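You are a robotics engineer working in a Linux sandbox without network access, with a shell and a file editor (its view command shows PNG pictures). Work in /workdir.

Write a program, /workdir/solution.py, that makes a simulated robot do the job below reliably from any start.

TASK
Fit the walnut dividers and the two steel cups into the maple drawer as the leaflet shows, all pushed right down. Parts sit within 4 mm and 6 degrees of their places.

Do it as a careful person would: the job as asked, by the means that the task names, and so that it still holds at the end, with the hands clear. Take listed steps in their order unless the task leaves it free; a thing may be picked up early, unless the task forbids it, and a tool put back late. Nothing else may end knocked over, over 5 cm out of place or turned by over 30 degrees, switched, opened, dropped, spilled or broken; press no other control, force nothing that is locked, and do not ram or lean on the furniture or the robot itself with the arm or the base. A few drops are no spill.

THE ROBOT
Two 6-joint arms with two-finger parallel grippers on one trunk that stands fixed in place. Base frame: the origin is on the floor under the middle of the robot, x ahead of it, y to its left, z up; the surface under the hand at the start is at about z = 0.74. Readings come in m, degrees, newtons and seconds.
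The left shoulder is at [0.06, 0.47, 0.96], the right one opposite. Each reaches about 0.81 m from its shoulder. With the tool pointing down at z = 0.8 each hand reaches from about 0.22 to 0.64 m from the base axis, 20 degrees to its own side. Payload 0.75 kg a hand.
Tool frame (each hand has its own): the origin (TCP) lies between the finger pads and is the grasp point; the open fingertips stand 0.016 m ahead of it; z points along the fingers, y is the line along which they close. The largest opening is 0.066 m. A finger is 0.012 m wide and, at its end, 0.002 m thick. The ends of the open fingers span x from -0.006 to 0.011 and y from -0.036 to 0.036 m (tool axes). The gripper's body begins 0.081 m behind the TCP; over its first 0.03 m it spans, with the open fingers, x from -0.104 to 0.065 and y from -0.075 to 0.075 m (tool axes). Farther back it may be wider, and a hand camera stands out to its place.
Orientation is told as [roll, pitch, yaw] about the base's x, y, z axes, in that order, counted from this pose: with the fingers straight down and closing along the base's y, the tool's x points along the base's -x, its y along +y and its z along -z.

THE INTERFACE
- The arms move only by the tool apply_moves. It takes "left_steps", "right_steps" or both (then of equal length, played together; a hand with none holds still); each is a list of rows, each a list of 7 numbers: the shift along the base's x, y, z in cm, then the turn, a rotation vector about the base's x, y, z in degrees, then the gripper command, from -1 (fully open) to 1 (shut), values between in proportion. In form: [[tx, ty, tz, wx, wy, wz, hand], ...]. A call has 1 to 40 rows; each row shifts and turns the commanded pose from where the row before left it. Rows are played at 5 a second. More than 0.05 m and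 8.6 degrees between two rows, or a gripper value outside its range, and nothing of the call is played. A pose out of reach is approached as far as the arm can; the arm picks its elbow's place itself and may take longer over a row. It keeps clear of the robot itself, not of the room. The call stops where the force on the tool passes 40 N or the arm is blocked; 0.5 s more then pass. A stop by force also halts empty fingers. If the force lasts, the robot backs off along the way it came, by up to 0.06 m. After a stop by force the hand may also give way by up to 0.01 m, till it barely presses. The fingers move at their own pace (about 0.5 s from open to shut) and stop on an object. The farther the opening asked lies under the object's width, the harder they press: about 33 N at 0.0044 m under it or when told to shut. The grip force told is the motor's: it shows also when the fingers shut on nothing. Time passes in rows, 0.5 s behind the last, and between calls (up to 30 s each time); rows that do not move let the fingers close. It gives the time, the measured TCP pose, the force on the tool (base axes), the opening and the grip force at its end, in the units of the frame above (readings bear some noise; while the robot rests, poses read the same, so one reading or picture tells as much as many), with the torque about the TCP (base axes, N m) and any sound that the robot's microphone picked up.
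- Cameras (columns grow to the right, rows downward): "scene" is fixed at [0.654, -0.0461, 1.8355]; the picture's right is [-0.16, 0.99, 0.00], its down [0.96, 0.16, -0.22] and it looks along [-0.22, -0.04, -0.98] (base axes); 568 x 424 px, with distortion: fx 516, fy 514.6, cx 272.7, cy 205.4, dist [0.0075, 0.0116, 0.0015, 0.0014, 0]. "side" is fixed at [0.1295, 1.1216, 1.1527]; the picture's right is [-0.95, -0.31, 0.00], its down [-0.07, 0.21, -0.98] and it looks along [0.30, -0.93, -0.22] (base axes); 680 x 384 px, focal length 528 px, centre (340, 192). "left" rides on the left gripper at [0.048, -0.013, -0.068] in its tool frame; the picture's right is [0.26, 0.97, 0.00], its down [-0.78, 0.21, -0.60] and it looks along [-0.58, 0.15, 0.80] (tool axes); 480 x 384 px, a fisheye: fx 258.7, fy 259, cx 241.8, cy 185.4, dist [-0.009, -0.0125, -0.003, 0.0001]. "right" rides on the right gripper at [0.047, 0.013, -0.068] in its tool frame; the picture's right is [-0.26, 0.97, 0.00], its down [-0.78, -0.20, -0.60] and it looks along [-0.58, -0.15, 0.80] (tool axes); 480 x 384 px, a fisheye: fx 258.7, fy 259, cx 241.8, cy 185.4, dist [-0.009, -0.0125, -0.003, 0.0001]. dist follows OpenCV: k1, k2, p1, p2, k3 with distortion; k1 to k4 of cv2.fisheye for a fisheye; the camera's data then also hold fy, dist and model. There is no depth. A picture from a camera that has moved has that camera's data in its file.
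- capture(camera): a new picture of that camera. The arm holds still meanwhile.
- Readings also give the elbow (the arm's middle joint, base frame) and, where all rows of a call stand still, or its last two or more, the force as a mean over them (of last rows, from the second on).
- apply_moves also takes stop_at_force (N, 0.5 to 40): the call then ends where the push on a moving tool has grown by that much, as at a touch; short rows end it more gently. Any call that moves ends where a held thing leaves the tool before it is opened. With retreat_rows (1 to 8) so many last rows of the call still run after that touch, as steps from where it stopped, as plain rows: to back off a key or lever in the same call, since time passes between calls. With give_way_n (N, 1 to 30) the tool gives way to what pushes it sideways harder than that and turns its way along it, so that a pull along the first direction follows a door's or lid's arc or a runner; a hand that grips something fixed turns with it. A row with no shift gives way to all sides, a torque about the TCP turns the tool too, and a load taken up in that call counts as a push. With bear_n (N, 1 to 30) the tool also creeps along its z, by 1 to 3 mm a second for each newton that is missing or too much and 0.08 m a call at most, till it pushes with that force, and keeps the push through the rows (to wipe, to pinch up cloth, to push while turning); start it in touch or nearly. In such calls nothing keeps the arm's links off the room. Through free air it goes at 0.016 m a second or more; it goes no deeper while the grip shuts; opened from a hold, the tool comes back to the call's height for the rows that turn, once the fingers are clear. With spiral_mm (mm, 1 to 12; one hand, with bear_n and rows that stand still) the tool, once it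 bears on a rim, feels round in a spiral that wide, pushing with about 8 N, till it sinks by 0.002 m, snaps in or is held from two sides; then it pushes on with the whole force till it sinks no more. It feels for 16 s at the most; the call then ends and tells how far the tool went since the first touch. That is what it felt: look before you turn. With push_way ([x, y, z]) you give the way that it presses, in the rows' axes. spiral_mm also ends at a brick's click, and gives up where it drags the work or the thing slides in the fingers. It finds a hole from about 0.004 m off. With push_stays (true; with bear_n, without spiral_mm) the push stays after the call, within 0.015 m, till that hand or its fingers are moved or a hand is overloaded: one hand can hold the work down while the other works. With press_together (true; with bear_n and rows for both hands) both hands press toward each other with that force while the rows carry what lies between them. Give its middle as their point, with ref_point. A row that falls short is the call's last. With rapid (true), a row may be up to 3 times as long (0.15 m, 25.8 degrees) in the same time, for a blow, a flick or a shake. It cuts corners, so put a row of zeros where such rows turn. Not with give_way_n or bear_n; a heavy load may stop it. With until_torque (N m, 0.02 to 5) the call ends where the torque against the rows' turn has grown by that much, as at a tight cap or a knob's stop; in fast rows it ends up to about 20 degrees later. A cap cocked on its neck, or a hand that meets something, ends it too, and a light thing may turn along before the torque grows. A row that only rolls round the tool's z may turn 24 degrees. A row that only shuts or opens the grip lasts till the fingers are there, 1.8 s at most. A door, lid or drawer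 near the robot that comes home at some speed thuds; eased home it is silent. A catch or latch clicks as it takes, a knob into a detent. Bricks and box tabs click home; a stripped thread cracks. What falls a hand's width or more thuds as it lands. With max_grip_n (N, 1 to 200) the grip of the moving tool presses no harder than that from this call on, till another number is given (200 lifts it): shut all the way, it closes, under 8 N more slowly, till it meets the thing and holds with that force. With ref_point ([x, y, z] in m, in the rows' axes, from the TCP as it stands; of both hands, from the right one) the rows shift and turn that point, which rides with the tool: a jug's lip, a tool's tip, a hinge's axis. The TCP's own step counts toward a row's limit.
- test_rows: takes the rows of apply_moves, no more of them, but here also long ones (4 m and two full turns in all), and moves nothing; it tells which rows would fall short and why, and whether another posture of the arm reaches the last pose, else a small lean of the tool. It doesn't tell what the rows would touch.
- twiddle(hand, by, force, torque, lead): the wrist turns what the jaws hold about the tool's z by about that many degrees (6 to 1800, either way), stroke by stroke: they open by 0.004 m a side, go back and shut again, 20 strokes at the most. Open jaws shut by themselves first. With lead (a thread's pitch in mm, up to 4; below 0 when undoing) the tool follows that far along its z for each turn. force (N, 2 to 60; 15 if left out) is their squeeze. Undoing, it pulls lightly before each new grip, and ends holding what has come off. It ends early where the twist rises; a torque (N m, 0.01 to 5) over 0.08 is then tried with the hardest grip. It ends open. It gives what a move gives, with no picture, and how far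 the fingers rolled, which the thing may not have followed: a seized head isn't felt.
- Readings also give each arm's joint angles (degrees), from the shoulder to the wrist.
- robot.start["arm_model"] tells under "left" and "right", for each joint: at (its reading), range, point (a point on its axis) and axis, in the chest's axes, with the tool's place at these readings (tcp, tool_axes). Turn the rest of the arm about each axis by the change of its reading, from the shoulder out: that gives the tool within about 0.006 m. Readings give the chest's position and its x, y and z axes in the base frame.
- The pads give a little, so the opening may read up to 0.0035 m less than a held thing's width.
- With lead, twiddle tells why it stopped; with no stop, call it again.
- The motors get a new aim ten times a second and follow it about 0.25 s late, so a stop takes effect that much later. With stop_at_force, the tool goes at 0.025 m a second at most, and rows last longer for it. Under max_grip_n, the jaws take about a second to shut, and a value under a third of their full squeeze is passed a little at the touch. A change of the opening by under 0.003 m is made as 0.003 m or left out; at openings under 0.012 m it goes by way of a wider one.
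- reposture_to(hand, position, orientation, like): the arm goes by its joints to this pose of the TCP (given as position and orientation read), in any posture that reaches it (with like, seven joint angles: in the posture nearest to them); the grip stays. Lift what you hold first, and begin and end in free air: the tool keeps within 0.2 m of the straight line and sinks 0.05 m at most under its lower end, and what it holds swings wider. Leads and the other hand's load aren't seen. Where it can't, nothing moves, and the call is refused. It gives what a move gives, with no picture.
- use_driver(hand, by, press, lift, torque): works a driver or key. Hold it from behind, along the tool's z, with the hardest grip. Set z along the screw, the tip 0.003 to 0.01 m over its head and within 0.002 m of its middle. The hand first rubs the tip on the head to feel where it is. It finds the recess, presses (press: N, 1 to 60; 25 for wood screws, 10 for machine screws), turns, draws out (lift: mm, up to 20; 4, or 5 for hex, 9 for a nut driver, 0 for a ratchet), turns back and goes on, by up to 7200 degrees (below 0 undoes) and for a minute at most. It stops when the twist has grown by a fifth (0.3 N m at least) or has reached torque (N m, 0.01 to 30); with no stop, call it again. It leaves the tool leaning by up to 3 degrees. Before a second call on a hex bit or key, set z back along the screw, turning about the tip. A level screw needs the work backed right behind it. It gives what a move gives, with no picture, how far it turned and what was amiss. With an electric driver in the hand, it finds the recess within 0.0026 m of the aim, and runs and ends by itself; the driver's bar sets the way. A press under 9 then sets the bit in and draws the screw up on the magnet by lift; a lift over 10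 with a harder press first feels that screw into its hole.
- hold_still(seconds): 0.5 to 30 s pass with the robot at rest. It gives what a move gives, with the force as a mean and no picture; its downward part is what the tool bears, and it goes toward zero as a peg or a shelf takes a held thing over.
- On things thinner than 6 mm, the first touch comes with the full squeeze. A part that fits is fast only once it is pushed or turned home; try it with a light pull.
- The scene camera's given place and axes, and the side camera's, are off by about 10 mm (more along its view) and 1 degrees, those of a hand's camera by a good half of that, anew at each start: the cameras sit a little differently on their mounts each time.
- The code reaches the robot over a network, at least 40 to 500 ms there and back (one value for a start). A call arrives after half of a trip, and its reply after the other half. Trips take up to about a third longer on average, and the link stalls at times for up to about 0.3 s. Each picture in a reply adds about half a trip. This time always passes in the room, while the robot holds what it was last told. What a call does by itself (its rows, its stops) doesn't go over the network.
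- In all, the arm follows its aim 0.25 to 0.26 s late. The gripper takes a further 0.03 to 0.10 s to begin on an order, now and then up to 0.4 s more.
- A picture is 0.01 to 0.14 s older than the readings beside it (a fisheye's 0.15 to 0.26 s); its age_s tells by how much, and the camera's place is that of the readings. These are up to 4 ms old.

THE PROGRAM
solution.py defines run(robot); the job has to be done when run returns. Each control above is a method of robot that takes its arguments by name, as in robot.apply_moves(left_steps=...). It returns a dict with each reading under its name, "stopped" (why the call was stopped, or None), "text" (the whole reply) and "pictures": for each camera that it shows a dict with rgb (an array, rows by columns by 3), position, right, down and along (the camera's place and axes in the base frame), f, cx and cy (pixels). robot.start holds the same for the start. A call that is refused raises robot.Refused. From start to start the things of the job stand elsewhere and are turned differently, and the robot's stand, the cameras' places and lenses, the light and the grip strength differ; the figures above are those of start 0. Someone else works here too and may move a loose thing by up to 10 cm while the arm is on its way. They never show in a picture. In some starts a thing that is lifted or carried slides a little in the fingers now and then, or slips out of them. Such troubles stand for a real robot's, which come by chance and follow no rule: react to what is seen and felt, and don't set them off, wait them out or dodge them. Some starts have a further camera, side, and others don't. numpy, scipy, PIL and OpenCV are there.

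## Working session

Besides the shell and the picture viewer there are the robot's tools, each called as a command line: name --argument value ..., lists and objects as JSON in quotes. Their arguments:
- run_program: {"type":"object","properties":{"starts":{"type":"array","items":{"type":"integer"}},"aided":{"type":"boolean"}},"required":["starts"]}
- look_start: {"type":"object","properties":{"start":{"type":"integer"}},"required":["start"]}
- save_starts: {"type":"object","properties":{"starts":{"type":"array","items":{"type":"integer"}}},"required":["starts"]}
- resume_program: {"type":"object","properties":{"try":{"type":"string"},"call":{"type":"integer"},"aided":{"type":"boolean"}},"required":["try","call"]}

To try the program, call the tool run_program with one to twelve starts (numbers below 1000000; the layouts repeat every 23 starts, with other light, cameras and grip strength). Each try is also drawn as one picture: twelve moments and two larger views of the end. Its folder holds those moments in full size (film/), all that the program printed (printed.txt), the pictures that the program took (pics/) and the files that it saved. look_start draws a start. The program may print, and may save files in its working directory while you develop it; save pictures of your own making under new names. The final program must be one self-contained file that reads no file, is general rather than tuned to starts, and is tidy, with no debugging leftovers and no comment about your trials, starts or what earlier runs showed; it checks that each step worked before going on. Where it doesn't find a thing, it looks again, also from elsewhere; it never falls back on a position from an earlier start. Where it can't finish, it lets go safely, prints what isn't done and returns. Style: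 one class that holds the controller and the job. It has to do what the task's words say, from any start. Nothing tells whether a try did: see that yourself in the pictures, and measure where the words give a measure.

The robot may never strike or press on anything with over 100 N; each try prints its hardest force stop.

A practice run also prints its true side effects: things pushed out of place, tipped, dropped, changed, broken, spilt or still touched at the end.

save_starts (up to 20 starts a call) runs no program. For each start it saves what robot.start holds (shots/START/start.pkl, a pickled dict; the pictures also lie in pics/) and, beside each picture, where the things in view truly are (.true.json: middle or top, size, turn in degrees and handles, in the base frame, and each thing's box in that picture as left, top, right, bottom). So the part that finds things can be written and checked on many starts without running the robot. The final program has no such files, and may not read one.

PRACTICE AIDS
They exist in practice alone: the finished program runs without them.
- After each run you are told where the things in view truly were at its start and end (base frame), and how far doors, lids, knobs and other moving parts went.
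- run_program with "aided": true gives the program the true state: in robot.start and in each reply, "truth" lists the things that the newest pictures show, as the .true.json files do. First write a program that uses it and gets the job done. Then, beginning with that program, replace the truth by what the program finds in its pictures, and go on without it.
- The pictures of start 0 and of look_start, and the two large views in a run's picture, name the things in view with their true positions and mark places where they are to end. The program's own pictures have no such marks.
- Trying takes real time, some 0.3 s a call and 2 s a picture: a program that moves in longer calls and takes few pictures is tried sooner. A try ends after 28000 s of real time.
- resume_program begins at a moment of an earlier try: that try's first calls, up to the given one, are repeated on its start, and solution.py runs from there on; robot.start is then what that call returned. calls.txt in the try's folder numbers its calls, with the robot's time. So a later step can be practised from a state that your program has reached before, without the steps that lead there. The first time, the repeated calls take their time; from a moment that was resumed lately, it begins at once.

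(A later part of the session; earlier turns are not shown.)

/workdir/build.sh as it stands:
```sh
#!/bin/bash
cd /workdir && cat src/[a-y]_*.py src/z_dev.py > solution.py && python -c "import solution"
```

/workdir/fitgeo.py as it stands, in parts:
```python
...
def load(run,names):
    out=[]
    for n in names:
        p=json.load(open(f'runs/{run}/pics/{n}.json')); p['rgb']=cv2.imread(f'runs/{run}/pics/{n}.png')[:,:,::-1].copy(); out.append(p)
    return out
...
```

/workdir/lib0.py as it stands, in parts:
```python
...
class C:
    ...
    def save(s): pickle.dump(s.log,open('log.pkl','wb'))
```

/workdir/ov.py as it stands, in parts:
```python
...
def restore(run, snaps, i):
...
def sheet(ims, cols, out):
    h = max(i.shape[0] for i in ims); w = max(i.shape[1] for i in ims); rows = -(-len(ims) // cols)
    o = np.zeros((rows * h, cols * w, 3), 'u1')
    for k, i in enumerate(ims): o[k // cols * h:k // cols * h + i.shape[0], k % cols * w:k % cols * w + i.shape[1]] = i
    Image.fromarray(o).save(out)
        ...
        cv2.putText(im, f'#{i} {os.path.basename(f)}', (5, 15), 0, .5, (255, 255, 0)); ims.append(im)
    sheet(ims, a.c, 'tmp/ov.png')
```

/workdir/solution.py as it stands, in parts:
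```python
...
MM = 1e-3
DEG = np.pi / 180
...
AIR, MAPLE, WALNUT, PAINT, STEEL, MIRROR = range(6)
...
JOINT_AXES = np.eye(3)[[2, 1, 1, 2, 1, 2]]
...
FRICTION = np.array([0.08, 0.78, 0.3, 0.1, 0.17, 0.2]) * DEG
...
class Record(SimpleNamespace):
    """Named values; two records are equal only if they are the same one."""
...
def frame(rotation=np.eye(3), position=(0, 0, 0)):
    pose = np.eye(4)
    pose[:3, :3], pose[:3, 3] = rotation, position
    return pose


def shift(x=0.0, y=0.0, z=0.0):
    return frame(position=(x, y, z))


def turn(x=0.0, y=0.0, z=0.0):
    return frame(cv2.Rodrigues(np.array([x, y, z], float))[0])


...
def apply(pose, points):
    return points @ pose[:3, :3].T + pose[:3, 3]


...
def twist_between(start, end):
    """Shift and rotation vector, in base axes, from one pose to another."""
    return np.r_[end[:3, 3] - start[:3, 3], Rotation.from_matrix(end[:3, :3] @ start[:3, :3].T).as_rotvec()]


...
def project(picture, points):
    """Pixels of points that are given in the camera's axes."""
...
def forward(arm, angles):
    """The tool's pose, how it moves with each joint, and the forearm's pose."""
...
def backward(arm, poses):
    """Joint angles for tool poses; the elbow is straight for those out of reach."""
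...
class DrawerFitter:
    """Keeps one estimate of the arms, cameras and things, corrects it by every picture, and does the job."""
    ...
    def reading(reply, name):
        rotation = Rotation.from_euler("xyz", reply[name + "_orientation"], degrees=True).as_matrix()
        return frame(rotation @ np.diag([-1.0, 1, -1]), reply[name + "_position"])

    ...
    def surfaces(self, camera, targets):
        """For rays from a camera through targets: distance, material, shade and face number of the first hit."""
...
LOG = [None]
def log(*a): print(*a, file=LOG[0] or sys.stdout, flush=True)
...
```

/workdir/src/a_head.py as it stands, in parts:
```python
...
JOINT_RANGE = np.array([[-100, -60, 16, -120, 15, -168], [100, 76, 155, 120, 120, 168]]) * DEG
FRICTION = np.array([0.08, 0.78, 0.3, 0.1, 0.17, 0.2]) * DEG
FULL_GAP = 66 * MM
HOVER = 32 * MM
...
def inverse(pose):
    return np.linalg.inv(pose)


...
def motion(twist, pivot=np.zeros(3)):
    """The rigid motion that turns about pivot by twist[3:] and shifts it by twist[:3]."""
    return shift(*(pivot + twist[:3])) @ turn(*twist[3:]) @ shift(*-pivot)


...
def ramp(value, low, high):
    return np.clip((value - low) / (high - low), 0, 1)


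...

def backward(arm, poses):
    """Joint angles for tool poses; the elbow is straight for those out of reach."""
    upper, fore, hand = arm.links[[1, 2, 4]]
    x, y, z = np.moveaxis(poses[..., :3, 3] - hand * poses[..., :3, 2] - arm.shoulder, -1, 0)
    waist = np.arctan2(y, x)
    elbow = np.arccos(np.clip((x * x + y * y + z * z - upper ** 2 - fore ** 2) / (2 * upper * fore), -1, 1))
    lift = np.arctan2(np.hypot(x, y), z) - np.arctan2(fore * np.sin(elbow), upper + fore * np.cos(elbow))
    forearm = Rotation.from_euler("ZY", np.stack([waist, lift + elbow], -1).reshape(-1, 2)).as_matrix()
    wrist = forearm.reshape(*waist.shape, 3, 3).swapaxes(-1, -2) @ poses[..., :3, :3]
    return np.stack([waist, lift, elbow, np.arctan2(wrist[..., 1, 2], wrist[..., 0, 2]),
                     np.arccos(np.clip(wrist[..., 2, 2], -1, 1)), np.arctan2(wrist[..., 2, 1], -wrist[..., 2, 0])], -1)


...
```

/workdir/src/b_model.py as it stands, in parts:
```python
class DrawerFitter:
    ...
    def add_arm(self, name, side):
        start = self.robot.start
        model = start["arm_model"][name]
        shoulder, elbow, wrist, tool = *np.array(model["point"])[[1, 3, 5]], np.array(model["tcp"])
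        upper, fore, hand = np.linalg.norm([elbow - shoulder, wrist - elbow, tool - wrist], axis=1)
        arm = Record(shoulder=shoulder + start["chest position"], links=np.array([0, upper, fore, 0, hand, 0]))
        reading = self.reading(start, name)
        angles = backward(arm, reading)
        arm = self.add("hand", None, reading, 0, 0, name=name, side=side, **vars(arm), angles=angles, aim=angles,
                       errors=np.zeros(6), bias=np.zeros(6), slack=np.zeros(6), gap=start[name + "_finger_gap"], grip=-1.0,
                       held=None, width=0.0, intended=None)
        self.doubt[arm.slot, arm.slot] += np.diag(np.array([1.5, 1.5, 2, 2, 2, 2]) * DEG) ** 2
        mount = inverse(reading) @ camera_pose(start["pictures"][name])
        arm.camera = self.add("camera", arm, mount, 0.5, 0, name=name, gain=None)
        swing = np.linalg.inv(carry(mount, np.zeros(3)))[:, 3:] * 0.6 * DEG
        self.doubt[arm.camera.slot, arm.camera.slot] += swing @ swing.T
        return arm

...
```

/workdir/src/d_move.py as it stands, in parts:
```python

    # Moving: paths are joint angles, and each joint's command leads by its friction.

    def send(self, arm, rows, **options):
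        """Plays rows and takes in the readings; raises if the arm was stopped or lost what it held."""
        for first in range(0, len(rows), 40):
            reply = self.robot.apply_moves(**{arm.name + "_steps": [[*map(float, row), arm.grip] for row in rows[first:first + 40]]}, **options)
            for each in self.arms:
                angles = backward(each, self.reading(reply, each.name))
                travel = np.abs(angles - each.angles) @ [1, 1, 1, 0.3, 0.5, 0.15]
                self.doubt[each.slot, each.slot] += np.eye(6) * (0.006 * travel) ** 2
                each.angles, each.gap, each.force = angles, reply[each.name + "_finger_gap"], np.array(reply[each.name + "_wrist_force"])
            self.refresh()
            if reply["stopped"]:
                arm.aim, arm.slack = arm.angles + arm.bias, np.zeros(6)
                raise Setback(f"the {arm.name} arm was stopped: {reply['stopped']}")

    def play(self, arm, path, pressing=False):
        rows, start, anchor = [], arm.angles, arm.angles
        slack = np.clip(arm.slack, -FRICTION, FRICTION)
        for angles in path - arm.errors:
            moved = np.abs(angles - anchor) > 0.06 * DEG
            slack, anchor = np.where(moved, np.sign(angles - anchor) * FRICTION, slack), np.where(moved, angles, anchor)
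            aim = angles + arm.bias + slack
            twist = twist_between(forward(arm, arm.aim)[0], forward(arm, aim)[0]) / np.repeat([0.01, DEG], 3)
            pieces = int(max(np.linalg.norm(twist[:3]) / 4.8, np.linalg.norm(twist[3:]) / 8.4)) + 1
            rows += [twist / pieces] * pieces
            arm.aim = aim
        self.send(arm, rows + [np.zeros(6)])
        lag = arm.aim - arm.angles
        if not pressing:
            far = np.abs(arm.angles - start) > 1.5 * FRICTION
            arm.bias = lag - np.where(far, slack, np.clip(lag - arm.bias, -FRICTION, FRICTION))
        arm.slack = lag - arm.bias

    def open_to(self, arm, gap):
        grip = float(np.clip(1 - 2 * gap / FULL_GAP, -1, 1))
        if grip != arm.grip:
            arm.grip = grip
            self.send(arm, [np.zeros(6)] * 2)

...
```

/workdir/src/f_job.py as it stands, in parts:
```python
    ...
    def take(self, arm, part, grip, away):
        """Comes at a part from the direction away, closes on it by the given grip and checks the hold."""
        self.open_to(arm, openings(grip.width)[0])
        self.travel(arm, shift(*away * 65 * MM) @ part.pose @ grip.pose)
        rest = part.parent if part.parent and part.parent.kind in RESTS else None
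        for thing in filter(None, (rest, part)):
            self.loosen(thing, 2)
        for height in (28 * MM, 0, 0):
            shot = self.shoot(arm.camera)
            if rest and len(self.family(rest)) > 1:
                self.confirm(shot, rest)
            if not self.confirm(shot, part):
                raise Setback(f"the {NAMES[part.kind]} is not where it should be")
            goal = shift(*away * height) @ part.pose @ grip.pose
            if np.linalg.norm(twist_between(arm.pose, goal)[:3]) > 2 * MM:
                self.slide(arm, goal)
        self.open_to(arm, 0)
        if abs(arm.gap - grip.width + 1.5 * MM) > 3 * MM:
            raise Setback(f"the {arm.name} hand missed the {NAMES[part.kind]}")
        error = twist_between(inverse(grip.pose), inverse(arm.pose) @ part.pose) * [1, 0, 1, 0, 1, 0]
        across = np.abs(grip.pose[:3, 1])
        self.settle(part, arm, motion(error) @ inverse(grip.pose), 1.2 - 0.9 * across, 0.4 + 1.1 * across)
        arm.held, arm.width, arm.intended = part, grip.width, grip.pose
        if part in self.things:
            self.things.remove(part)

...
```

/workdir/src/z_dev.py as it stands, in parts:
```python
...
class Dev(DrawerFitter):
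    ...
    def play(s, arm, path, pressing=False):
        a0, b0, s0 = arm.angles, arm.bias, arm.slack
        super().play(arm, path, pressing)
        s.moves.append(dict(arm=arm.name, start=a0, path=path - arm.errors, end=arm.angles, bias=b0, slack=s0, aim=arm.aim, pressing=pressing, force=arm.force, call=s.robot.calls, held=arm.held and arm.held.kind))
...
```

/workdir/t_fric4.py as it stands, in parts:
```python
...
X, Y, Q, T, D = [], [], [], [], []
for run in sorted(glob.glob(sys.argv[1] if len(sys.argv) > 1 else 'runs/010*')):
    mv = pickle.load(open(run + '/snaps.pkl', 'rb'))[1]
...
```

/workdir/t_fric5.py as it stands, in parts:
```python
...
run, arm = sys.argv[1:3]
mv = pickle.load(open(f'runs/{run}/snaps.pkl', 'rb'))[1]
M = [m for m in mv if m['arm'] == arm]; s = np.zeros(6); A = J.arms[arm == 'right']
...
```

```bash
cd /workdir && cat > t_tau2.py <<'EOF'
import pickle, numpy as np
from solution import *
np.set_printoptions(precision=2, suppress=True, linewidth=200)
for run, st in (('006_start8', 8),):
    start = pickle.load(open(f'shots/{st}/start.pkl', 'rb'))
    j = DrawerFitter(Record(start=start)); arm = j.arms[1]
    out = [o for o in pickle.load(open(f'runs/{run}/out.pkl', 'rb')) if len(o) == 4]
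    D = []
    for k, (tag, aim, got, r) in enumerate(out):
        q = backward(arm, j.reading(r, 'right')) / DEG; a = np.array(r['right_joint angles'])[[0, 1, 3, 4, 5, 6]]
        D.append(q - a)
        if k < 45: print(tag, 'aim', aim / DEG, 'lag(pose)', aim / DEG - q, 'lag(joints)', aim / DEG - a)
    print(np.mean(D, 0), np.std(D, 0))
for s in range(23):
    st = pickle.load(open(f'shots/{s}/start.pkl', 'rb')); print(s, st['left_position'], st['left_orientation'], st['right_position'], st['right_orientation'])
EOF
python t_tau2.py
```

```text
(0, 0.5) aim [ 43.48  31.38  76.34  11.48  63.05 128.65] lag(pose) [  0.09 -11.02  11.55   0.67  -1.18  -0.54] lag(joints) [ 0.08  0.18  0.34  0.68 -1.15 -0.55]
(0, 1) aim [ 43.88  31.38  76.34  11.48  63.05 128.65] lag(pose) [ -0.09 -11.09  11.5    0.74  -0.98  -0.62] lag(joints) [-0.12  0.18  0.14  0.68 -0.85 -0.55]
(0, 0.875) aim [ 43.78  31.38  76.34  11.48  63.05 128.65] lag(pose) [ -0.19 -11.08  11.46   0.74  -0.94  -0.62] lag(joints) [-0.22  0.18  0.14  0.68 -0.85 -0.55]
(0, 0.75) aim [ 43.68  31.38  76.34  11.48  63.05 128.65] lag(pose) [ -0.29 -11.07  11.39   0.73  -0.89  -0.61] lag(joints) [-0.32  0.18  0.14  0.68 -0.85 -0.55]
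(0, 0.625) aim [ 43.58  31.38  76.34  11.48  63.05 128.65] lag(pose) [ -0.35 -11.1   11.43   0.71  -0.92  -0.46] lag(joints) [-0.32  0.18  0.14  0.68 -0.85 -0.45]
(0, 0.5) aim [ 43.48  31.38  76.34  11.48  63.05 128.65] lag(pose) [ -0.43 -11.06  11.32   0.72  -0.83  -0.53] lag(joints) [-0.42  0.08  0.14  0.68 -0.85 -0.45]
(0, 0.25) aim [ 43.28  31.38  76.34  11.48  63.05 128.65] lag(pose) [ -0.31 -11.14  11.58   0.71  -1.52  -0.54] lag(joints) [-0.32  0.08  0.34  0.68 -1.55 -0.45]
(0, 0) aim [ 43.08  31.38  76.34  11.48  63.05 128.65] lag(pose) [ -0.32 -11.34  11.82   0.73  -1.69  -0.57] lag(joints) [-0.32 -0.02  0.44  0.68 -1.55 -0.45]
(0, -0.25) aim [ 42.88  31.38  76.34  11.48  63.05 128.65] lag(pose) [ -0.42 -11.38  11.97   0.75  -1.79  -0.7 ] lag(joints) [-0.42 -0.12  0.64  0.68 -1.75 -0.65]
(0, -0.5) aim [ 42.68  31.38  76.34  11.48  63.05 128.65] lag(pose) [ -0.33 -11.41  12.06   0.76  -1.84  -0.72] lag(joints) [-0.32 -0.12  0.64  0.68 -1.65 -0.65]
(0, -1) aim [ 42.28  31.38  76.34  11.48  63.05 128.65] lag(pose) [ -0.31 -11.36  11.94   0.73  -1.64  -0.67] lag(joints) [-0.32 -0.12  0.64  0.68 -1.55 -0.55]
(0, -0.875) aim [ 42.38  31.38  76.34  11.48  63.05 128.65] lag(pose) [ -0.2  -11.36  11.9    0.73  -1.6   -0.66] lag(joints) [-0.22 -0.12  0.64  0.68 -1.55 -0.55]
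(0, -0.75) aim [ 42.48  31.38  76.34  11.48  63.05 128.65] lag(pose) [ -0.11 -11.35  11.86   0.73  -1.57  -0.66] lag(joints) [-0.12 -0.12  0.64  0.68 -1.55 -0.65]
(0, -0.625) aim [ 42.58  31.38  76.34  11.48  63.05 128.65] lag(pose) [ -0.01 -11.36  11.85   0.73  -1.56  -0.66] lag(joints) [-0.02 -0.12  0.64  0.68 -1.55 -0.65]
(0, -0.5) aim [ 42.68  31.38  76.34  11.48  63.05 128.65] lag(pose) [  0.04 -11.41  11.93   0.72  -1.58  -0.61] lag(joints) [-0.02 -0.22  0.64  0.68 -1.55 -0.55]
(0, -0.25) aim [ 42.88  31.38  76.34  11.48  63.05 128.65] lag(pose) [ -0.04 -11.38  11.85   0.73  -1.53  -0.68] lag(joints) [-0.02 -0.22  0.64  0.78 -1.55 -0.55]
(0, 0) aim [ 43.08  31.38  76.34  11.48  63.05 128.65] lag(pose) [ -0.07 -11.44  11.95   0.82  -1.62  -0.76] lag(joints) [-0.02 -0.22  0.64  0.78 -1.55 -0.65]
(1, 0.5) aim [ 43.08  32.58  76.34  11.48  63.05 128.65] lag(pose) [ -0.1  -10.83  11.7    0.83  -1.34  -0.75] lag(joints) [-0.02  0.38  0.44  0.78 -1.25 -0.55]
(1, 1) aim [ 43.08  33.78  76.34  11.48  63.05 128.65] lag(pose) [ -0.04 -11.07  11.78   0.64  -1.33  -0.59] lag(joints) [-0.02  0.18  0.44  0.68 -1.25 -0.55]
(1, 0.875) aim [ 43.08  33.48  76.34  11.48  63.05 128.65] lag(pose) [ -0.07 -11.41  11.82   0.73  -1.4   -0.67] lag(joints) [-0.02 -0.12  0.44  0.68 -1.25 -0.55]
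(1, 0.75) aim [ 43.08  33.18  76.34  11.48  63.05 128.65] lag(pose) [ -0.07 -11.73  11.84   0.75  -1.51  -0.78] lag(joints) [-0.02 -0.42  0.44  0.68 -1.35 -0.65]
(1, 0.625) aim [ 43.08  32.88  76.34  11.48  63.05 128.65] lag(pose) [ -0.07 -11.91  11.67   0.72  -1.51  -0.46] lag(joints) [-0.12 -0.72  0.44  0.68 -1.45 -0.45]
(1, 0.5) aim [ 43.08  32.58  76.34  11.48  63.05 128.65] lag(pose) [ -0.06 -12.21  11.69   0.57  -1.53  -0.49] lag(joints) [-0.12 -1.02  0.44  0.58 -1.45 -0.45]
(1, 0.25) aim [ 43.08  31.98  76.34  11.48  63.05 128.65] lag(pose) [ -0.09 -12.8   11.71   0.65  -1.49  -0.55] lag(joints) [-0.12 -1.52  0.44  0.58 -1.35 -0.45]
(1, 0) aim [ 43.08  31.38  76.34  11.48  63.05 128.65] lag(pose) [ -0.08 -12.76  11.7    0.54  -1.5   -0.49] lag(joints) [-0.12 -1.52  0.44  0.58 -1.35 -0.45]
(1, -0.25) aim [ 43.08  30.78  76.34  11.48  63.05 128.65] lag(pose) [ -0.11 -12.7   11.73   0.73  -1.41  -0.52] lag(joints) [-0.12 -1.52  0.44  0.68 -1.35 -0.45]
(1, -0.5) aim [ 43.08  30.18  76.34  11.48  63.05 128.65] lag(pose) [ -0.1  -13.21  12.03   0.69  -1.87  -0.55] lag(joints) [-0.12 -2.02  0.74  0.68 -1.75 -0.45]
(1, -1) aim [ 43.08  28.98  76.34  11.48  63.05 128.65] lag(pose) [ -0.11 -12.76  11.99   0.71  -1.38  -0.55] lag(joints) [-0.12 -1.52  0.64  0.68 -1.35 -0.45]
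(1, -0.875) aim [ 43.08  29.28  76.34  11.48  63.05 128.65] lag(pose) [ -0.09 -12.37  11.65   0.67  -1.16  -0.38] lag(joints) [-0.12 -1.12  0.44  0.68 -1.15 -0.35]
(1, -0.75) aim [ 43.08  29.58  76.34  11.48  63.05 128.65] lag(pose) [ -0.11 -12.04  11.69   0.72  -1.48  -0.52] lag(joints) [-0.12 -0.82  0.44  0.58 -1.45 -0.45]
(1, -0.625) aim [ 43.08  29.88  76.34  11.48  63.05 128.65] lag(pose) [ -0.08 -11.74  11.69   0.62  -1.28  -0.45] lag(joints) [-0.12 -0.52  0.44  0.58 -1.25 -0.45]
(1, -0.5) aim [ 43.08  30.18  76.34  11.48  63.05 128.65] lag(pose) [ -0.1  -11.41  11.65   0.71  -1.34  -0.5 ] lag(joints) [-0.12 -0.22  0.44  0.68 -1.25 -0.45]
(1, -0.25) aim [ 43.08  30.78  76.34  11.48  63.05 128.65] lag(pose) [ -0.11 -11.03  11.67   0.63  -1.36  -0.44] lag(joints) [-0.12  0.18  0.44  0.68 -1.35 -0.45]
(1, 0) aim [ 43.08  31.38  76.34  11.48  63.05 128.65] lag(pose) [ -0.04 -10.92  11.82   0.56  -1.24  -0.39] lag(joints) [-0.12  0.38  0.44  0.58 -1.05 -0.45]
(2, 0.5) aim [ 43.08  31.38  77.54  11.48  63.05 128.65] lag(pose) [ -0.08 -10.93  11.84   0.8   -1.25  -0.62] lag(joints) [-0.12  0.28  0.54  0.78 -1.15 -0.55]
(2, 1) aim [ 43.08  31.38  78.74  11.48  63.05 128.65] lag(pose) [ -0.08 -11.07  12.15   0.72  -1.49  -0.63] lag(joints) [-0.12  0.18  0.84  0.68 -1.45 -0.55]
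(2, 0.875) aim [ 43.08  31.38  78.44  11.48  63.05 128.65] lag(pose) [ -0.09 -11.14  11.62   0.76  -1.12  -0.61] lag(joints) [-0.12  0.18  0.24  0.68 -0.95 -0.55]
(2, 0.75) aim [ 43.08  31.38  78.14  11.48  63.05 128.65] lag(pose) [ -0.11 -11.11  11.27   0.79  -1.22  -0.74] lag(joints) [-0.12  0.18 -0.06  0.68 -1.15 -0.65]
(2, 0.625) aim [ 43.08  31.38  77.84  11.48  63.05 128.65] lag(pose) [ -0.11 -11.06  11.04   0.77  -1.05  -0.75] lag(joints) [-0.12  0.08 -0.16  0.68 -1.05 -0.65]
(2, 0.5) aim [ 43.08  31.38  77.54  11.48  63.05 128.65] lag(pose) [ -0.1  -11.12  11.2    0.78  -1.32  -0.71] lag(joints) [-0.12  0.08 -0.16  0.68 -1.15 -0.65]
(2, 0.25) aim [ 43.08  31.38  76.94  11.48  63.05 128.65] lag(pose) [ -0.1  -11.08  11.31   0.75  -1.37  -0.71] lag(joints) [-0.12  0.08  0.14  0.68 -1.35 -0.65]
(2, 0) aim [ 43.08  31.38  76.34  11.48  63.05 128.65] lag(pose) [ -0.1  -11.16  11.26   0.72  -1.3   -0.67] lag(joints) [-0.12  0.08 -0.06  0.68 -1.25 -0.65]
(2, -0.25) aim [ 43.08  31.38  75.74  11.48  63.05 128.65] lag(pose) [ -0.12 -11.17  11.48   0.72  -1.54  -0.73] lag(joints) [-0.12  0.08  0.14  0.68 -1.45 -0.75]
(2, -0.5) aim [ 43.08  31.38  75.14  11.48  63.05 128.65] lag(pose) [ -0.09 -11.17  11.14   0.73  -1.33  -0.56] lag(joints) [-0.12  0.08 -0.06  0.68 -1.35 -0.55]
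(2, -1) aim [ 43.08  31.38  73.94  11.48  63.05 128.65] lag(pose) [ -0.11 -11.27  11.02   0.67  -1.18  -0.24] lag(joints) [-0.12 -0.02 -0.36  0.58 -1.05 -0.15]
[  0.    11.24 -11.29  -0.04   0.08   0.07] [0.03 0.04 0.06 0.05 0.06 0.05]
0 [0.3331, 0.1172, 1.0387] [0.8, 0.5, -0.2] [0.309, -0.171, 1.065] [-0.6, 0.5, 0.2]
1 [0.349, 0.3239, 1.009] [0.3, 0.7, -0.1] [0.3528, -0.0114, 0.9944] [-0.9, 0.6, 0.2]
2 [0.3256, 0.1348, 1.0154] [0.7, 0.7, -0.1] [0.3357, -0.1059, 1.0082] [-0.5, 0.4, 0.2]
3 [0.3271, 0.1334, 1.0416] [0.7, 0.6, -0.2] [0.3389, -0.0956, 0.9748] [-0.8, 0.6, 0.2]
4 [0.3606, 0.21, 1.0349] [0.6, 0.7, -0.1] [0.3475, -0.0582, 1.0014] [-0.9, 0.5, 0.4]
5 [0.3725, 0.3072, 1.0025] [0.3, 0.7, -0.1] [0.2833, -0.052, 1.0648] [-0.7, 0.5, 0.3]
6 [0.3697, 0.2587, 1.0681] [0.4, 0.7, -0.1] [0.3468, -0.0602, 0.9754] [-0.8, 0.6, 0.3]
7 [0.3611, 0.2091, 1.0182] [0.6, 0.6, -0.1] [0.3369, -0.1012, 0.9751] [-0.6, 0.6, 0.4]
8 [0.3506, 0.2273, 1.069] [0.6, 0.7, -0.1] [0.3358, -0.106, 1.0082] [-0.7, 0.4, 0.2]
9 [0.3569, 0.2167, 1.0052] [0.6, 0.7, -0.1] [0.3356, -0.1072, 0.9754] [-0.8, 0.5, 0.0]
10 [0.3366, 0.7037, 1.0036] [-1.1, 1.2, 0.2] [0.3041, -0.1802, 1.0987] [-0.7, 0.5, 0.2]
11 [0.3114, 0.1673, 1.0664] [0.6, 0.5, -0.1] [0.3472, -0.0588, 1.0054] [-0.8, 0.5, 0.3]
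12 [0.3649, 0.31, 1.0646] [0.4, 0.7, -0.1] [0.3494, -0.0418, 0.9744] [-0.8, 0.6, 0.2]
13 [0.358, 0.2154, 1.0324] [0.7, 0.7, -0.1] [0.3393, -0.0935, 1.0049] [-0.8, 0.6, 0.2]
14 [0.3079, 0.174, 1.0645] [0.7, 0.5, -0.1] [0.3438, -0.0753, 1.0364] [-0.8, 0.5, 0.3]
15 [0.2895, 0.204, 1.1033] [0.6, 0.4, -0.1] [0.3462, -0.0664, 1.0292] [-0.9, 0.5, 0.2]
16 [0.3897, 0.2916, 1.0013] [0.4, 0.7, -0.1] [0.3417, -0.0865, 1.0176] [-0.8, 0.5, 0.2]
17 [0.3449, 0.0725, 1.0389] [0.8, 0.6, -0.3] [0.3743, -0.1837, 1.0123] [-0.6, 0.7, 0.2]
18 [0.2721, 0.0972, 1.0611] [0.8, 0.5, -0.2] [0.3757, -0.1803, 1.0038] [-0.7, 0.7, 0.3]
19 [0.3293, 0.1279, 1.0421] [0.8, 0.5, -0.2] [0.2649, -0.1155, 1.0735] [-0.7, 0.4, 0.2]
20 [0.2654, 0.1136, 1.0678] [0.7, 0.5, -0.2] [0.3413, -0.0856, 0.9746] [-0.8, 0.6, 0.3]
21 [0.3387, 0.0961, 0.9762] [0.7, 0.7, -0.2] [0.3249, -0.1373, 1.0031] [-0.7, 0.4, 0.2]
22 [0.3875, 0.1532, 0.9761] [0.6, 0.7, -0.2] [0.3272, -0.1319, 1.0464] [-0.7, 0.5, 0.3]
```

```bash
cd /workdir && cat > t_fric6.py <<'EOF'
import pickle, glob, sys, numpy as np
from solution import *
from scipy.optimize import least_squares
np.set_printoptions(precision=2, suppress=True, linewidth=220)
def state(m, s):
    anchor = m['start']
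    for q in m['path']:
        moved = np.abs(q - anchor) > .06 * DEG
        s = np.where(moved, np.sign(q - anchor), s); anchor = np.where(moved, q, anchor)
    return s
def feats(A, q):
    pose, J, fore = forward(A, q)
    # gravity torque of unit masses at elbow, wrist, hand
    pose0 = shift(*A.shoulder); js = []
    for axis, angle, link in zip(JOINT_AXES, q, A.links):
        pose0 = pose0 @ turn(*axis * angle); js.append(pose0); pose0 = pose0 @ shift(z=link)
    axes = np.array([j[:3, :3] @ a for j, a in zip(js, JOINT_AXES)]); org = np.array(js)[:, :3, 3]
    out = []
    for p, upto in ((js[2][:3, 3], 2), (js[4][:3, 3], 4), (apply(pose, np.array([0, 0, -.1])), 6)):
        t = -np.cross(axes, p - org)[:, 2]; t[upto:] = 0; out.append(t)
    return np.array(out)
data = []
for run in sorted(glob.glob('runs/010*')):
    n = int(run.split('start')[1]); st = pickle.load(open(f'shots/{n}/start.pkl', 'rb')); J = DrawerFitter(Record(start=st))
    mv = pickle.load(open(run + '/snaps.pkl', 'rb'))[1]
    for A in J.arms:
        M = [m for m in mv if m['arm'] == A.name]; s = np.zeros(6); rows = []
        for m in M:
            s = state(m, s); far = np.abs(m['end'] - m['start']) > 1.0 * FRICTION
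            if len(m['path']) != 30 and m['force'][2] < 3 and far[1] and m['end'][4] > 25 * DEG and m['end'][2] > 25 * DEG: rows.append((forward(A, m['aim'])[0], m['end'], s.copy(), feats(A, m['end']), m['held']))
        data.append((run[-7:], A, J.reading(st, A.name), rows))
def model(p, k, detail=False):
    name, A, r0, rows = data[k]
    c2, c3, c4, c5, F = p[0:3], p[3:5], p[5], p[6], p[7:13]; f2, f3, load = p[13:16]; d = p[16 + 4 * k:20 + 4 * k]
    dR = r0[:3, :3].T @ np.diag([-1., 1, -1]); out = []
    for aim, q, s, g, held in rows:
        cmd = frame(aim[:3, :3] @ dR, aim[:3, 3] + d[:3] * MM)
        w = load * {'long': 1, 'cross': .43}.get(held, 0)
        sag = np.array([0, c2 @ g[:, 1] + w * g[2, 1], c3 @ g[1:, 2] + w * g[2, 2], c4 * g[2, 3], c5 * g[2, 4], 0]) * (1 + d[3])
        Fr = F + np.array([0, f2 * (g[1, 1] - .35), f3 * g[1, 2], 0, 0, 0])
        out.append(twist_between(forward(A, q + (Fr * s - sag) * DEG)[0], cmd) / np.repeat([MM, .2 * DEG], 3))
    return np.array(out)
p0 = np.r_[0, 2, 0, 1, 0, 0, 0, FRICTION / DEG, 1.37, 0, 0, np.zeros(4 * len(data))]
import scipy.sparse as sp
sizes = [6 * len(d[3]) for d in data]; S = np.zeros((sum(sizes) + len(data), len(p0))); S[:, :16] = 1; o = 0
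for k, n in enumerate(sizes): S[o:o + n, 16 + 4 * k:20 + 4 * k] = 1; o += n; S[sum(sizes) + k, 19 + 4 * k] = 1
r = least_squares(lambda p: np.r_[np.concatenate([model(p, k).ravel() for k in range(len(data))]), 5 * p[19::4]], p0, loss='soft_l1', jac_sparsity=S, max_nfev=12)
p = r.x; print('c2', p[:3], 'c3', p[3:5], 'c4,5', p[5:7], 'F', p[7:13], 'f2,f3,load', p[13:16])
for k, (name, A, r0, rows) in enumerate(data):
    R = model(p, k); q0 = backward(A, r0); print(name, A.name, len(rows), 'd', p[16 + 4 * k:20 + 4 * k], 'q0', (q0 / DEG).round(), 'rms', np.sqrt((R ** 2).mean(0)) * [1, 1, 1, .2, .2, .2])
EOF
time python t_fric6.py
```

```text
c2 [ 0.91  2.12 -0.08] c3 [-2.53  3.73] c4,5 [2.31 1.73] F [0.08 0.61 0.42 0.14 0.15 0.12] f2,f3,load [ 1.83 -0.32  0.19]
_start0 left 8 d [-0.18 -0.87  7.71 -0.07] q0 [-52.  29.  59.   0.  93. -52.] rms [1.26 1.2  1.52 0.22 0.31 0.35]
_start0 right 37 d [-0.25 -0.99  6.2  -0.01] q0 [50. 18. 70. -0. 93. 50.] rms [0.94 0.99 1.03 0.18 0.21 0.23]
start11 left 52 d [-0.15  0.97  5.89 -0.05] q0 [-50.  18.  69.  -0.  94. -50.] rms [1.02 0.96 0.99 0.3  0.23 0.38]
start11 right 48 d [ 1.25  0.44 10.39  0.09] q0 [55. 42. 44. -0. 94. 55.] rms [0.95 0.98 1.03 0.29 0.27 0.2 ]
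start17 left 13 d [-0.57 -0.73  7.47 -0.07] q0 [-54.  40.  42.  -0.  99. -54.] rms [0.93 0.9  1.16 0.27 0.19 0.21]
start17 right 28 d [ 0.38  0.57  7.37 -0.01] q0 [42. 25. 70.  0. 86. 42.] rms [0.73 0.77 0.92 0.19 0.25 0.17]
_start2 left 11 d [ 0.46 -0.33  6.47  0.03] q0 [-52.  26.  68.  -0.  87. -51.] rms [1.05 1.19 1.21 0.18 0.26 0.41]
_start2 right 48 d [-0.77  1.69  7.03 -0.08] q0 [53. 31. 61.  0. 88. 53.] rms [1.11 1.48 1.46 0.39 0.26 0.4 ]
start22 left 8 d [ 1.04 -2.02  8.62  0.06] q0 [-44.  32.  66.  -0.  83. -44.] rms [0.67 0.81 1.22 0.14 0.16 0.41]
start22 right 25 d [ 0.82  0.53  7.38 -0.05] q0 [52. 26. 62. -0. 93. 51.] rms [1.14 0.64 0.89 0.13 0.18 0.34]
_start6 left 76 d [0.03 0.26 4.9  0.07] q0 [-34.  15.  73.  -0.  93. -34.] rms [0.88 1.08 1.52 0.22 0.21 0.24]
_start6 right 58 d [-0.13  1.9   9.14  0.06] q0 [55. 42. 51.  0. 89. 55.] rms [1.06 0.94 1.07 0.41 0.32 0.47]
real	0m19.574s
user	0m19.376s
sys	0m0.174s
```

```bash
cd /workdir && python - <<'EOF'
src = open('t_fric6.py').read()
src = src[:src.index('def model(p')]
src += '''
def torque(A, q, back):
    pose, J, _ = forward(A, q)
    return -(J[2] + np.cross(J[3:].T, -back * pose[:3, 2])[:, 2])
def model(p, k):
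    name, A, r0, rows = data[k]
    c, F, f2, back = np.r_[0, p[:4], 0], p[4:10], p[10], p[11]; d = p[12 + 3 * k:15 + 3 * k]
    dR = r0[:3, :3].T @ np.diag([-1., 1, -1]); out = []
    for aim, q, s, g, held in rows:
        cmd = frame(aim[:3, :3] @ dR, aim[:3, 3] + d[:3] * MM)
        t = torque(A, q, back); Fr = F + np.array([0, f2 * t[1], 0, 0, 0, 0])
        out.append(twist_between(forward(A, q + (Fr * s - c * t) * DEG)[0], cmd) / np.repeat([MM, .2 * DEG], 3))
    return np.array(out)
p0 = np.r_[2.5, 1.5, 2, 2, .08, 0, .3, .14, .15, .12, 1.8, .1, np.zeros(3 * len(data))]
sizes = [6 * len(d[3]) for d in data]; S = np.zeros((sum(sizes), len(p0))); S[:, :12] = 1; o = 0
for k, n in enumerate(sizes): S[o:o + n, 12 + 3 * k:15 + 3 * k] = 1; o += n
p = least_squares(lambda p: np.concatenate([model(p, k).ravel() for k in range(len(data))]), p0, loss='soft_l1', jac_sparsity=S, max_nfev=15, x_scale=np.r_[np.ones(11), .05, np.ones(3 * len(data))]).x
np.set_printoptions(precision=3); print('c', p[:4], 'F', p[4:10], 'f2', p[10], 'back', p[11]); np.set_printoptions(precision=2)
for k, (name, A, r0, rows) in enumerate(data):
    R = model(p, k); q0 = backward(A, r0); d = p[12 + 3 * k:15 + 3 * k]
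    guess = twist_between(frame(np.diag([-1., 1, -1]), r0[:3, 3] + d * MM), forward(A, q0 - np.r_[0, p[:4], 0] * torque(A, q0, p[11]) * DEG)[0])
    print(name, A.name, len(rows), 'd', d, 'init err', guess / np.repeat([MM, DEG], 3), 'rms', np.sqrt((R ** 2).mean(0)) * [1, 1, 1, .2, .2, .2])
'''
open('t_fric7.py', 'w').write(src)
EOF
time python t_fric7.py
```

```text
c [2.666 0.964 2.764 3.677] F [ 0.085 -0.049  0.339  0.147  0.141  0.121] f2 1.7965888815097624 back 0.10086190420873997
_start0 left 8 d [-0.5  -0.77  8.62] init err [-0.02  1.44  2.17 -0.36 -0.41 -0.2 ] rms [1.23 1.25 1.49 0.25 0.32 0.34]
_start0 right 37 d [-0.54 -1.13  6.62] init err [-0.15  0.3   1.94  0.42 -0.35  0.2 ] rms [0.93 1.06 1.13 0.19 0.23 0.23]
start11 left 52 d [-0.29  1.04  7.03] init err [-0.44 -0.16  1.69 -0.43 -0.35 -0.1 ] rms [0.98 1.06 1.11 0.31 0.27 0.38]
start11 right 48 d [ 0.64 -0.01  9.69] init err [-0.84 -0.28  3.54  0.53 -0.43  0.3 ] rms [1.   1.13 1.09 0.32 0.33 0.2 ]
start17 left 13 d [-0.89 -0.82  8.58] init err [ 0.18  1.8   4.04 -0.49 -0.33 -0.3 ] rms [0.87 0.97 1.46 0.29 0.2  0.22]
start17 right 28 d [0.06 0.37 7.49] init err [-0.09 -0.4   2.44  0.35 -0.35  0.2 ] rms [0.7  0.84 1.21 0.19 0.29 0.18]
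_start2 left 11 d [ 0.04 -0.29  6.91] init err [-0.13  0.4   3.13 -0.42 -0.19 -0.11] rms [0.91 1.22 1.15 0.17 0.25 0.4 ]
_start2 right 48 d [-0.88  1.65  8.42] init err [ 0.81 -1.74  2.82  0.7  -0.51  0.2 ] rms [0.98 1.47 1.6  0.41 0.33 0.39]
start22 left 8 d [ 0.57 -2.11  8.72] init err [-0.06  1.62  2.46 -0.44 -0.38 -0.2 ] rms [0.63 1.01 1.17 0.13 0.2  0.41]
start22 right 25 d [0.64 0.48 8.51] init err [-1.22 -1.21  1.65  0.42 -0.39  0.3 ] rms [1.2  0.65 1.27 0.14 0.19 0.35]
_start6 left 76 d [-0.31  0.52  4.75] init err [-0.57  0.07  3.31 -0.32 -0.36 -0.1 ] rms [0.88 1.12 1.57 0.23 0.2  0.24]
_start6 right 58 d [-0.63  1.66  8.83] init err [ 0.92 -1.24  4.36  0.52 -0.33  0.3 ] rms [1.06 1.03 1.17 0.42 0.32 0.47]
real	0m32.159s
user	0m32.006s
sys	0m0.197s
```

```bash
cd /workdir && cp -r src src_010 && python - <<'EOF'
import re
def sub(path, old, new):
    s = open(path).read(); assert s.count(old) == 1, (path, old, s.count(old)); open(path, 'w').write(s.replace(old, new))
sub('src/a_head.py', "FRICTION = np.array([0.08, 0.78, 0.3, 0.1, 0.17, 0.2]) * DEG\n",
 "# Each joint's friction, and what it gains in friction and in sag for a metre of the hand's leverage.\n"
 "FRICTION, DRAG, SAG = np.array([[0.085, 0.03, 0.34, 0.15, 0.14, 0.12], [0, 1.65, 0, 0, 0, 0], [0, 2.67, 0.96, 2.76, 3.68, 0]]) * DEG\n")
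sub('src/a_head.py', "def backward(arm, poses):", '''def command(arm, angles, leads):
    """The pose to ask for so that the soft joints stop at angles, coming from below (lead 1) or above (-1); and their friction."""
    pose, levers, _ = forward(arm, angles)
    leverage = np.cross(levers[3:].T, 0.1 * pose[:3, 2])[:, 2] - levers[2]
    friction = FRICTION + DRAG * np.abs(leverage)
    aim = forward(arm, angles - SAG * leverage + leads * friction)[0]
    return motion(arm.bias, aim[:3, 3]) @ aim, friction


def backward(arm, poses):''')
sub('src/b_model.py', """**vars(arm), angles=angles, aim=angles,
                       errors=np.zeros(6), bias=np.zeros(6), slack=np.zeros(6), gap=start[name + "_finger_gap"], grip=-1.0,
                       held=None, width=0.0, intended=None)
""", """**vars(arm), angles=angles, errors=np.zeros(6),
                       bias=np.zeros(6), leads=np.array([0, 0.4, 0.4, 0, 0.4, 0]), gap=start[name + "_finger_gap"], grip=-1.0,
                       held=None, width=0.0, intended=None)
        arm.aim = command(arm, angles, arm.leads)[0]
""")
sub('src/d_move.py', "                arm.aim, arm.slack = arm.angles + arm.bias, np.zeros(6)\n", "                arm.aim = command(arm, arm.angles, 0)[0]\n")
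s = open('src/d_move.py').read()
a, b = s.index("    def play(self"), s.index("    def open_to(")
s = s[:a] + '''    def play(self, arm, path, pressing=False):
        """Moves an arm along a path, and learns from where it stops unless it may have been pressing."""
        rows, start, anchor, leads = [], arm.angles, arm.angles, arm.leads
        for angles in path - arm.errors:
            moved = np.abs(angles - anchor) > 0.06 * DEG
            leads, anchor = np.where(moved, np.sign(angles - anchor), leads), np.where(moved, angles, anchor)
            aim = command(arm, angles, leads)[0]
            twist = twist_between(arm.aim, aim) / np.repeat([0.01, DEG], 3)
            pieces = int(max(np.linalg.norm(twist[:3]) / 4.8, np.linalg.norm(twist[3:]) / 8.4)) + 1
            rows += [twist / pieces] * pieces
            arm.aim = aim
        self.send(arm, rows + [np.zeros(6)])
        middle, friction = command(arm, arm.angles, 0)
        lags = np.clip((backward(arm, arm.aim) - backward(arm, middle)) / friction, -1, 1)
        arm.leads = np.where(np.abs(arm.angles - start) > friction, leads, lags)
        if not pressing:
            miss = twist_between(command(arm, arm.angles, arm.leads)[0], arm.aim)
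            arm.bias = arm.bias + miss * (0.3 + 0.6 * ramp(np.linalg.norm(miss[:3]), 3.5 * MM, 8 * MM))

''' + s[b:]
s = s.replace("# Moving: paths are joint angles, and each joint's command leads by its friction.", "# Moving: paths are joint angles, and the commands make up for the joints' sag and friction.")
open('src/d_move.py', 'w').write(s)
sub('src/f_job.py', "motion(error) @ inverse(grip.pose), 1.2", "motion(error, inverse(grip.pose)[:3, 3]) @ inverse(grip.pose), 1.2")
sub('src/z_dev.py', "arm.angles, arm.bias, arm.slack", "arm.angles, arm.bias, arm.leads")
EOF
./build.sh; cat t_mock.py
```

```text
import sys, json, pickle, time, traceback; from solution import *
import solution; solution.VERBOSE = False
class Mock:
    def __init__(s, st):
        s.start = st; s.pose = {n: DrawerFitter.reading(st, n) for n in ('left', 'right')}; s.gap = dict(left=.066, right=.066); s.t = 0; s.width = dict(left=0, right=0)
    def apply_moves(s, **k):
        for n in s.pose:
            for r in k.get(n + '_steps', []):
                assert np.linalg.norm(r[:3]) <= 5 and np.linalg.norm(r[3:6]) <= 8.6, r
                s.pose[n] = motion(np.r_[np.array(r[:3]) / 100, np.radians(r[3:6])], s.pose[n][:3, 3]) @ s.pose[n]; s.t += .2
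                s.gap[n] = max((1 - r[6]) / 2 * .066, s.width[n])
        s.t += 1; o = dict(stopped=None, time=s.t, text='')
        for n in s.pose:
            o[n + '_position'] = s.pose[n][:3, 3]; o[n + '_orientation'] = Rotation.from_matrix(s.pose[n][:3, :3] @ np.diag([-1., 1, -1])).as_euler('xyz', degrees=True)
            o[n + '_finger_gap'] = s.gap[n]; o[n + '_wrist_force'] = [0, 0, 0]; o[n + '_gripper_force'] = 30
        return o
class M(Dev):
    blind = False
    def shoot(s, camera, picture=None):
        if s.blind: s.robot.pics += 1; return None
        return super().shoot(camera, picture)
    def fit(s, shot, bodies, *a, **k):
        return np.ones(len(bodies)) if s.blind else super().fit(shot, bodies, *a, **k)
    def take(s, arm, part, grip, *a):
        s.robot.robot.width[arm.name] = max(grip.width - MM, 0); return super().take(arm, part, grip, *a)
    def recover(s): raise
    def report(s, plan, *a):
        if a: return
        if V: super().report(plan)
        if plan.giver.held: s.log.append('%s%s%.1f/%s' % ('>' if plan.taker is not plan.giver else '', plan.taker.name[0], plan.cost, plan.seat and round(plan.seat.lift / MM)))
        else: s.log.append('|%s:%s' % (plan.part.kind[:2] + 'w' * bool(plan.first.width < .003), plan.giver.name[0]))
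    def watch(s, arm, target, facing, *a):
        super().watch(arm, target, facing, *a); l = target - arm.camera.pose[:3, 3]; d = np.linalg.norm(l)
        s.log[-1] += '(%.0f,%.0f)' % (d * 100, np.degrees(np.arccos(abs(l @ facing) / d)))
def mk(s):
    st = pickle.load(open(f'shots/{s}/start.pkl', 'rb')); th = json.load(open(f'shots/{s}/pics/000_scene.true.json'))['things']
    for c in ('left', 'right'): th += [t for t in json.load(open(f'shots/{s}/pics/000_{c}.true.json'))['things'] if t['centre'] not in [u['centre'] for u in th]]
    st['truth'] = th
    return M(Mock(st))
V = '-v' in sys.argv
if __name__ == '__main__':
    solution.FRICTION[:] = 1e-6
    for s in [int(a) for a in sys.argv[1:] if a != '-v'] or range(23):
        j = mk(s); j.log = []; t0 = time.time()
        import io, contextlib
        with contextlib.redirect_stdout(io.StringIO()): j.truth_survey()
        j.blind = True; j.survey = lambda: [j.park(a) for a in j.arms]
        try: j.run()
        except Exception as e: j.log.append('FAIL ' + repr(e) + ' ' + '>'.join(f.name for f in traceback.extract_tb(e.__traceback__)[2:]))
        print(s, 'sim %.0f pics %d cpu %.0f' % (j.robot.time, j.robot.pics, time.time() - t0), ' '.join(j.log).replace(' |', '|'), flush=True)
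```

```bash
cd /workdir && sed -i 's/solution.FRICTION\[:\] = 1e-6/solution.FRICTION[:] = 1e-6; solution.SAG[:] = 0; solution.DRAG[:] = 0/' t_mock.py && cat > t_col.py <<'EOF'
from ov import *
import solution; solution.VERBOSE = False; solution.LOG[0] = open('/dev/null', 'w')
out = []
for run in sorted(glob.glob('runs/010*')):
    snaps = pickle.load(open(run + '/snaps.pkl', 'rb'))[0]; meta = [pickle.loads(s) for s in snaps]
    last = {m['pic']: i for i, m in enumerate(meta) if m['nodes'][m['cam']]['name'] != 'scene'}
    for n, i in list(last.items())[4::2]:
        j, shot, bodies, f = restore(run, snaps, i)
        bodies = [j.drawer] + [p for p in j.parts if p.kind != 'cup' and (p.parent is j.drawer or p in bodies)]
        P = np.vstack([apply(b.pose, b.shape.points[::7]) for b in bodies]); rnd = np.random.default_rng(0); P = P + rnd.normal(size=P.shape) * 6 * MM
        o = shot.camera.pose[:3, 3]; d = np.linalg.norm(P - o, axis=1)[:, None]
        near, mat, shade, face = j.surfaces(shot.camera, P); ok = np.isin(mat, (MAPLE, WALNUT, MIRROR, PAINT))
        for e in np.r_[np.eye(3), -np.eye(3)]: ok &= np.abs(j.surfaces(shot.camera, P + e * d * 0.012)[3] - face) < 1e-5
        px = np.round(project(shot.picture, apply(inverse(shot.camera.pose), P))).astype(int); ok &= (px >= 0).all(1) & (px < [480, 384]).all(1)
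        px, mat, shade = px[ok], mat[ok], shade[ok]; c = shot.clear[px[:, 1], px[:, 0]]
        out.append(np.c_[np.full(len(px), int(run.split('start')[1])), np.full(len(px), i), mat, shade, shot.image[px[:, 1], px[:, 0]]][c])
np.save('tmp/col.npy', np.vstack(out))
EOF
time python t_col.py; cat > t_col2.py <<'EOF'
from ov import *
D = np.load('tmp/col.npy'); logs = np.log(D[:, 4:] + .025); light, red, yel = logs[:, 1], logs[:, 0] - logs[:, 1], logs[:, 1] - logs[:, 2]
groups = [('walnut top', (D[:, 2] == WALNUT) & (D[:, 3] > .3)), ('walnut side', (D[:, 2] == WALNUT) & (D[:, 3] < .3)), ('mirror', D[:, 2] == MIRROR), ('maple up', (D[:, 2] == MAPLE) & (D[:, 3] > .7)), ('maple side', (D[:, 2] == MAPLE) & (D[:, 3] < .7))]
ims = []
for x, y, xr, yr in ((yel, red, (-.2, .8), (-.2, .8)), (light, red - .6 * yel, (-3, .7), (-.3, .5))):
    for name, g in groups:
        H = np.histogram2d(y[g], x[g], 100, (yr, xr))[0][::-1]; im = cv2.applyColorMap((255 * np.log1p(H) / np.log1p(H.max())).astype('u1'), cv2.COLORMAP_INFERNO)[..., ::-1]
        im = cv2.resize(im, (300, 300), interpolation=cv2.INTER_NEAREST).copy()
        for v in np.arange(-3, 1, .2 if xr[0] > -1 else 1):
            c = int((v - xr[0]) / (xr[1] - xr[0]) * 300); cv2.line(im, (c, 0), (c, 300), (90, 90, 90) if abs(v) > .01 else (0, 200, 0))
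        for v in np.arange(-1, 1, .2 if xr[0] > -1 else .1):
            c = 300 - int((v - yr[0]) / (yr[1] - yr[0]) * 300); cv2.line(im, (0, c), (300, c), (90, 90, 90) if abs(v) > .01 else (0, 200, 0))
        cv2.putText(im, f'{name} {g.sum()}', (5, 15), 0, .5, (255, 255, 0)); ims.append(im)
sheet(ims, 5, 'tmp/ov.png')
EOF
python t_col2.py
```

```text
real	0m46.282s
user	1m26.639s
sys	0m0.476s
```

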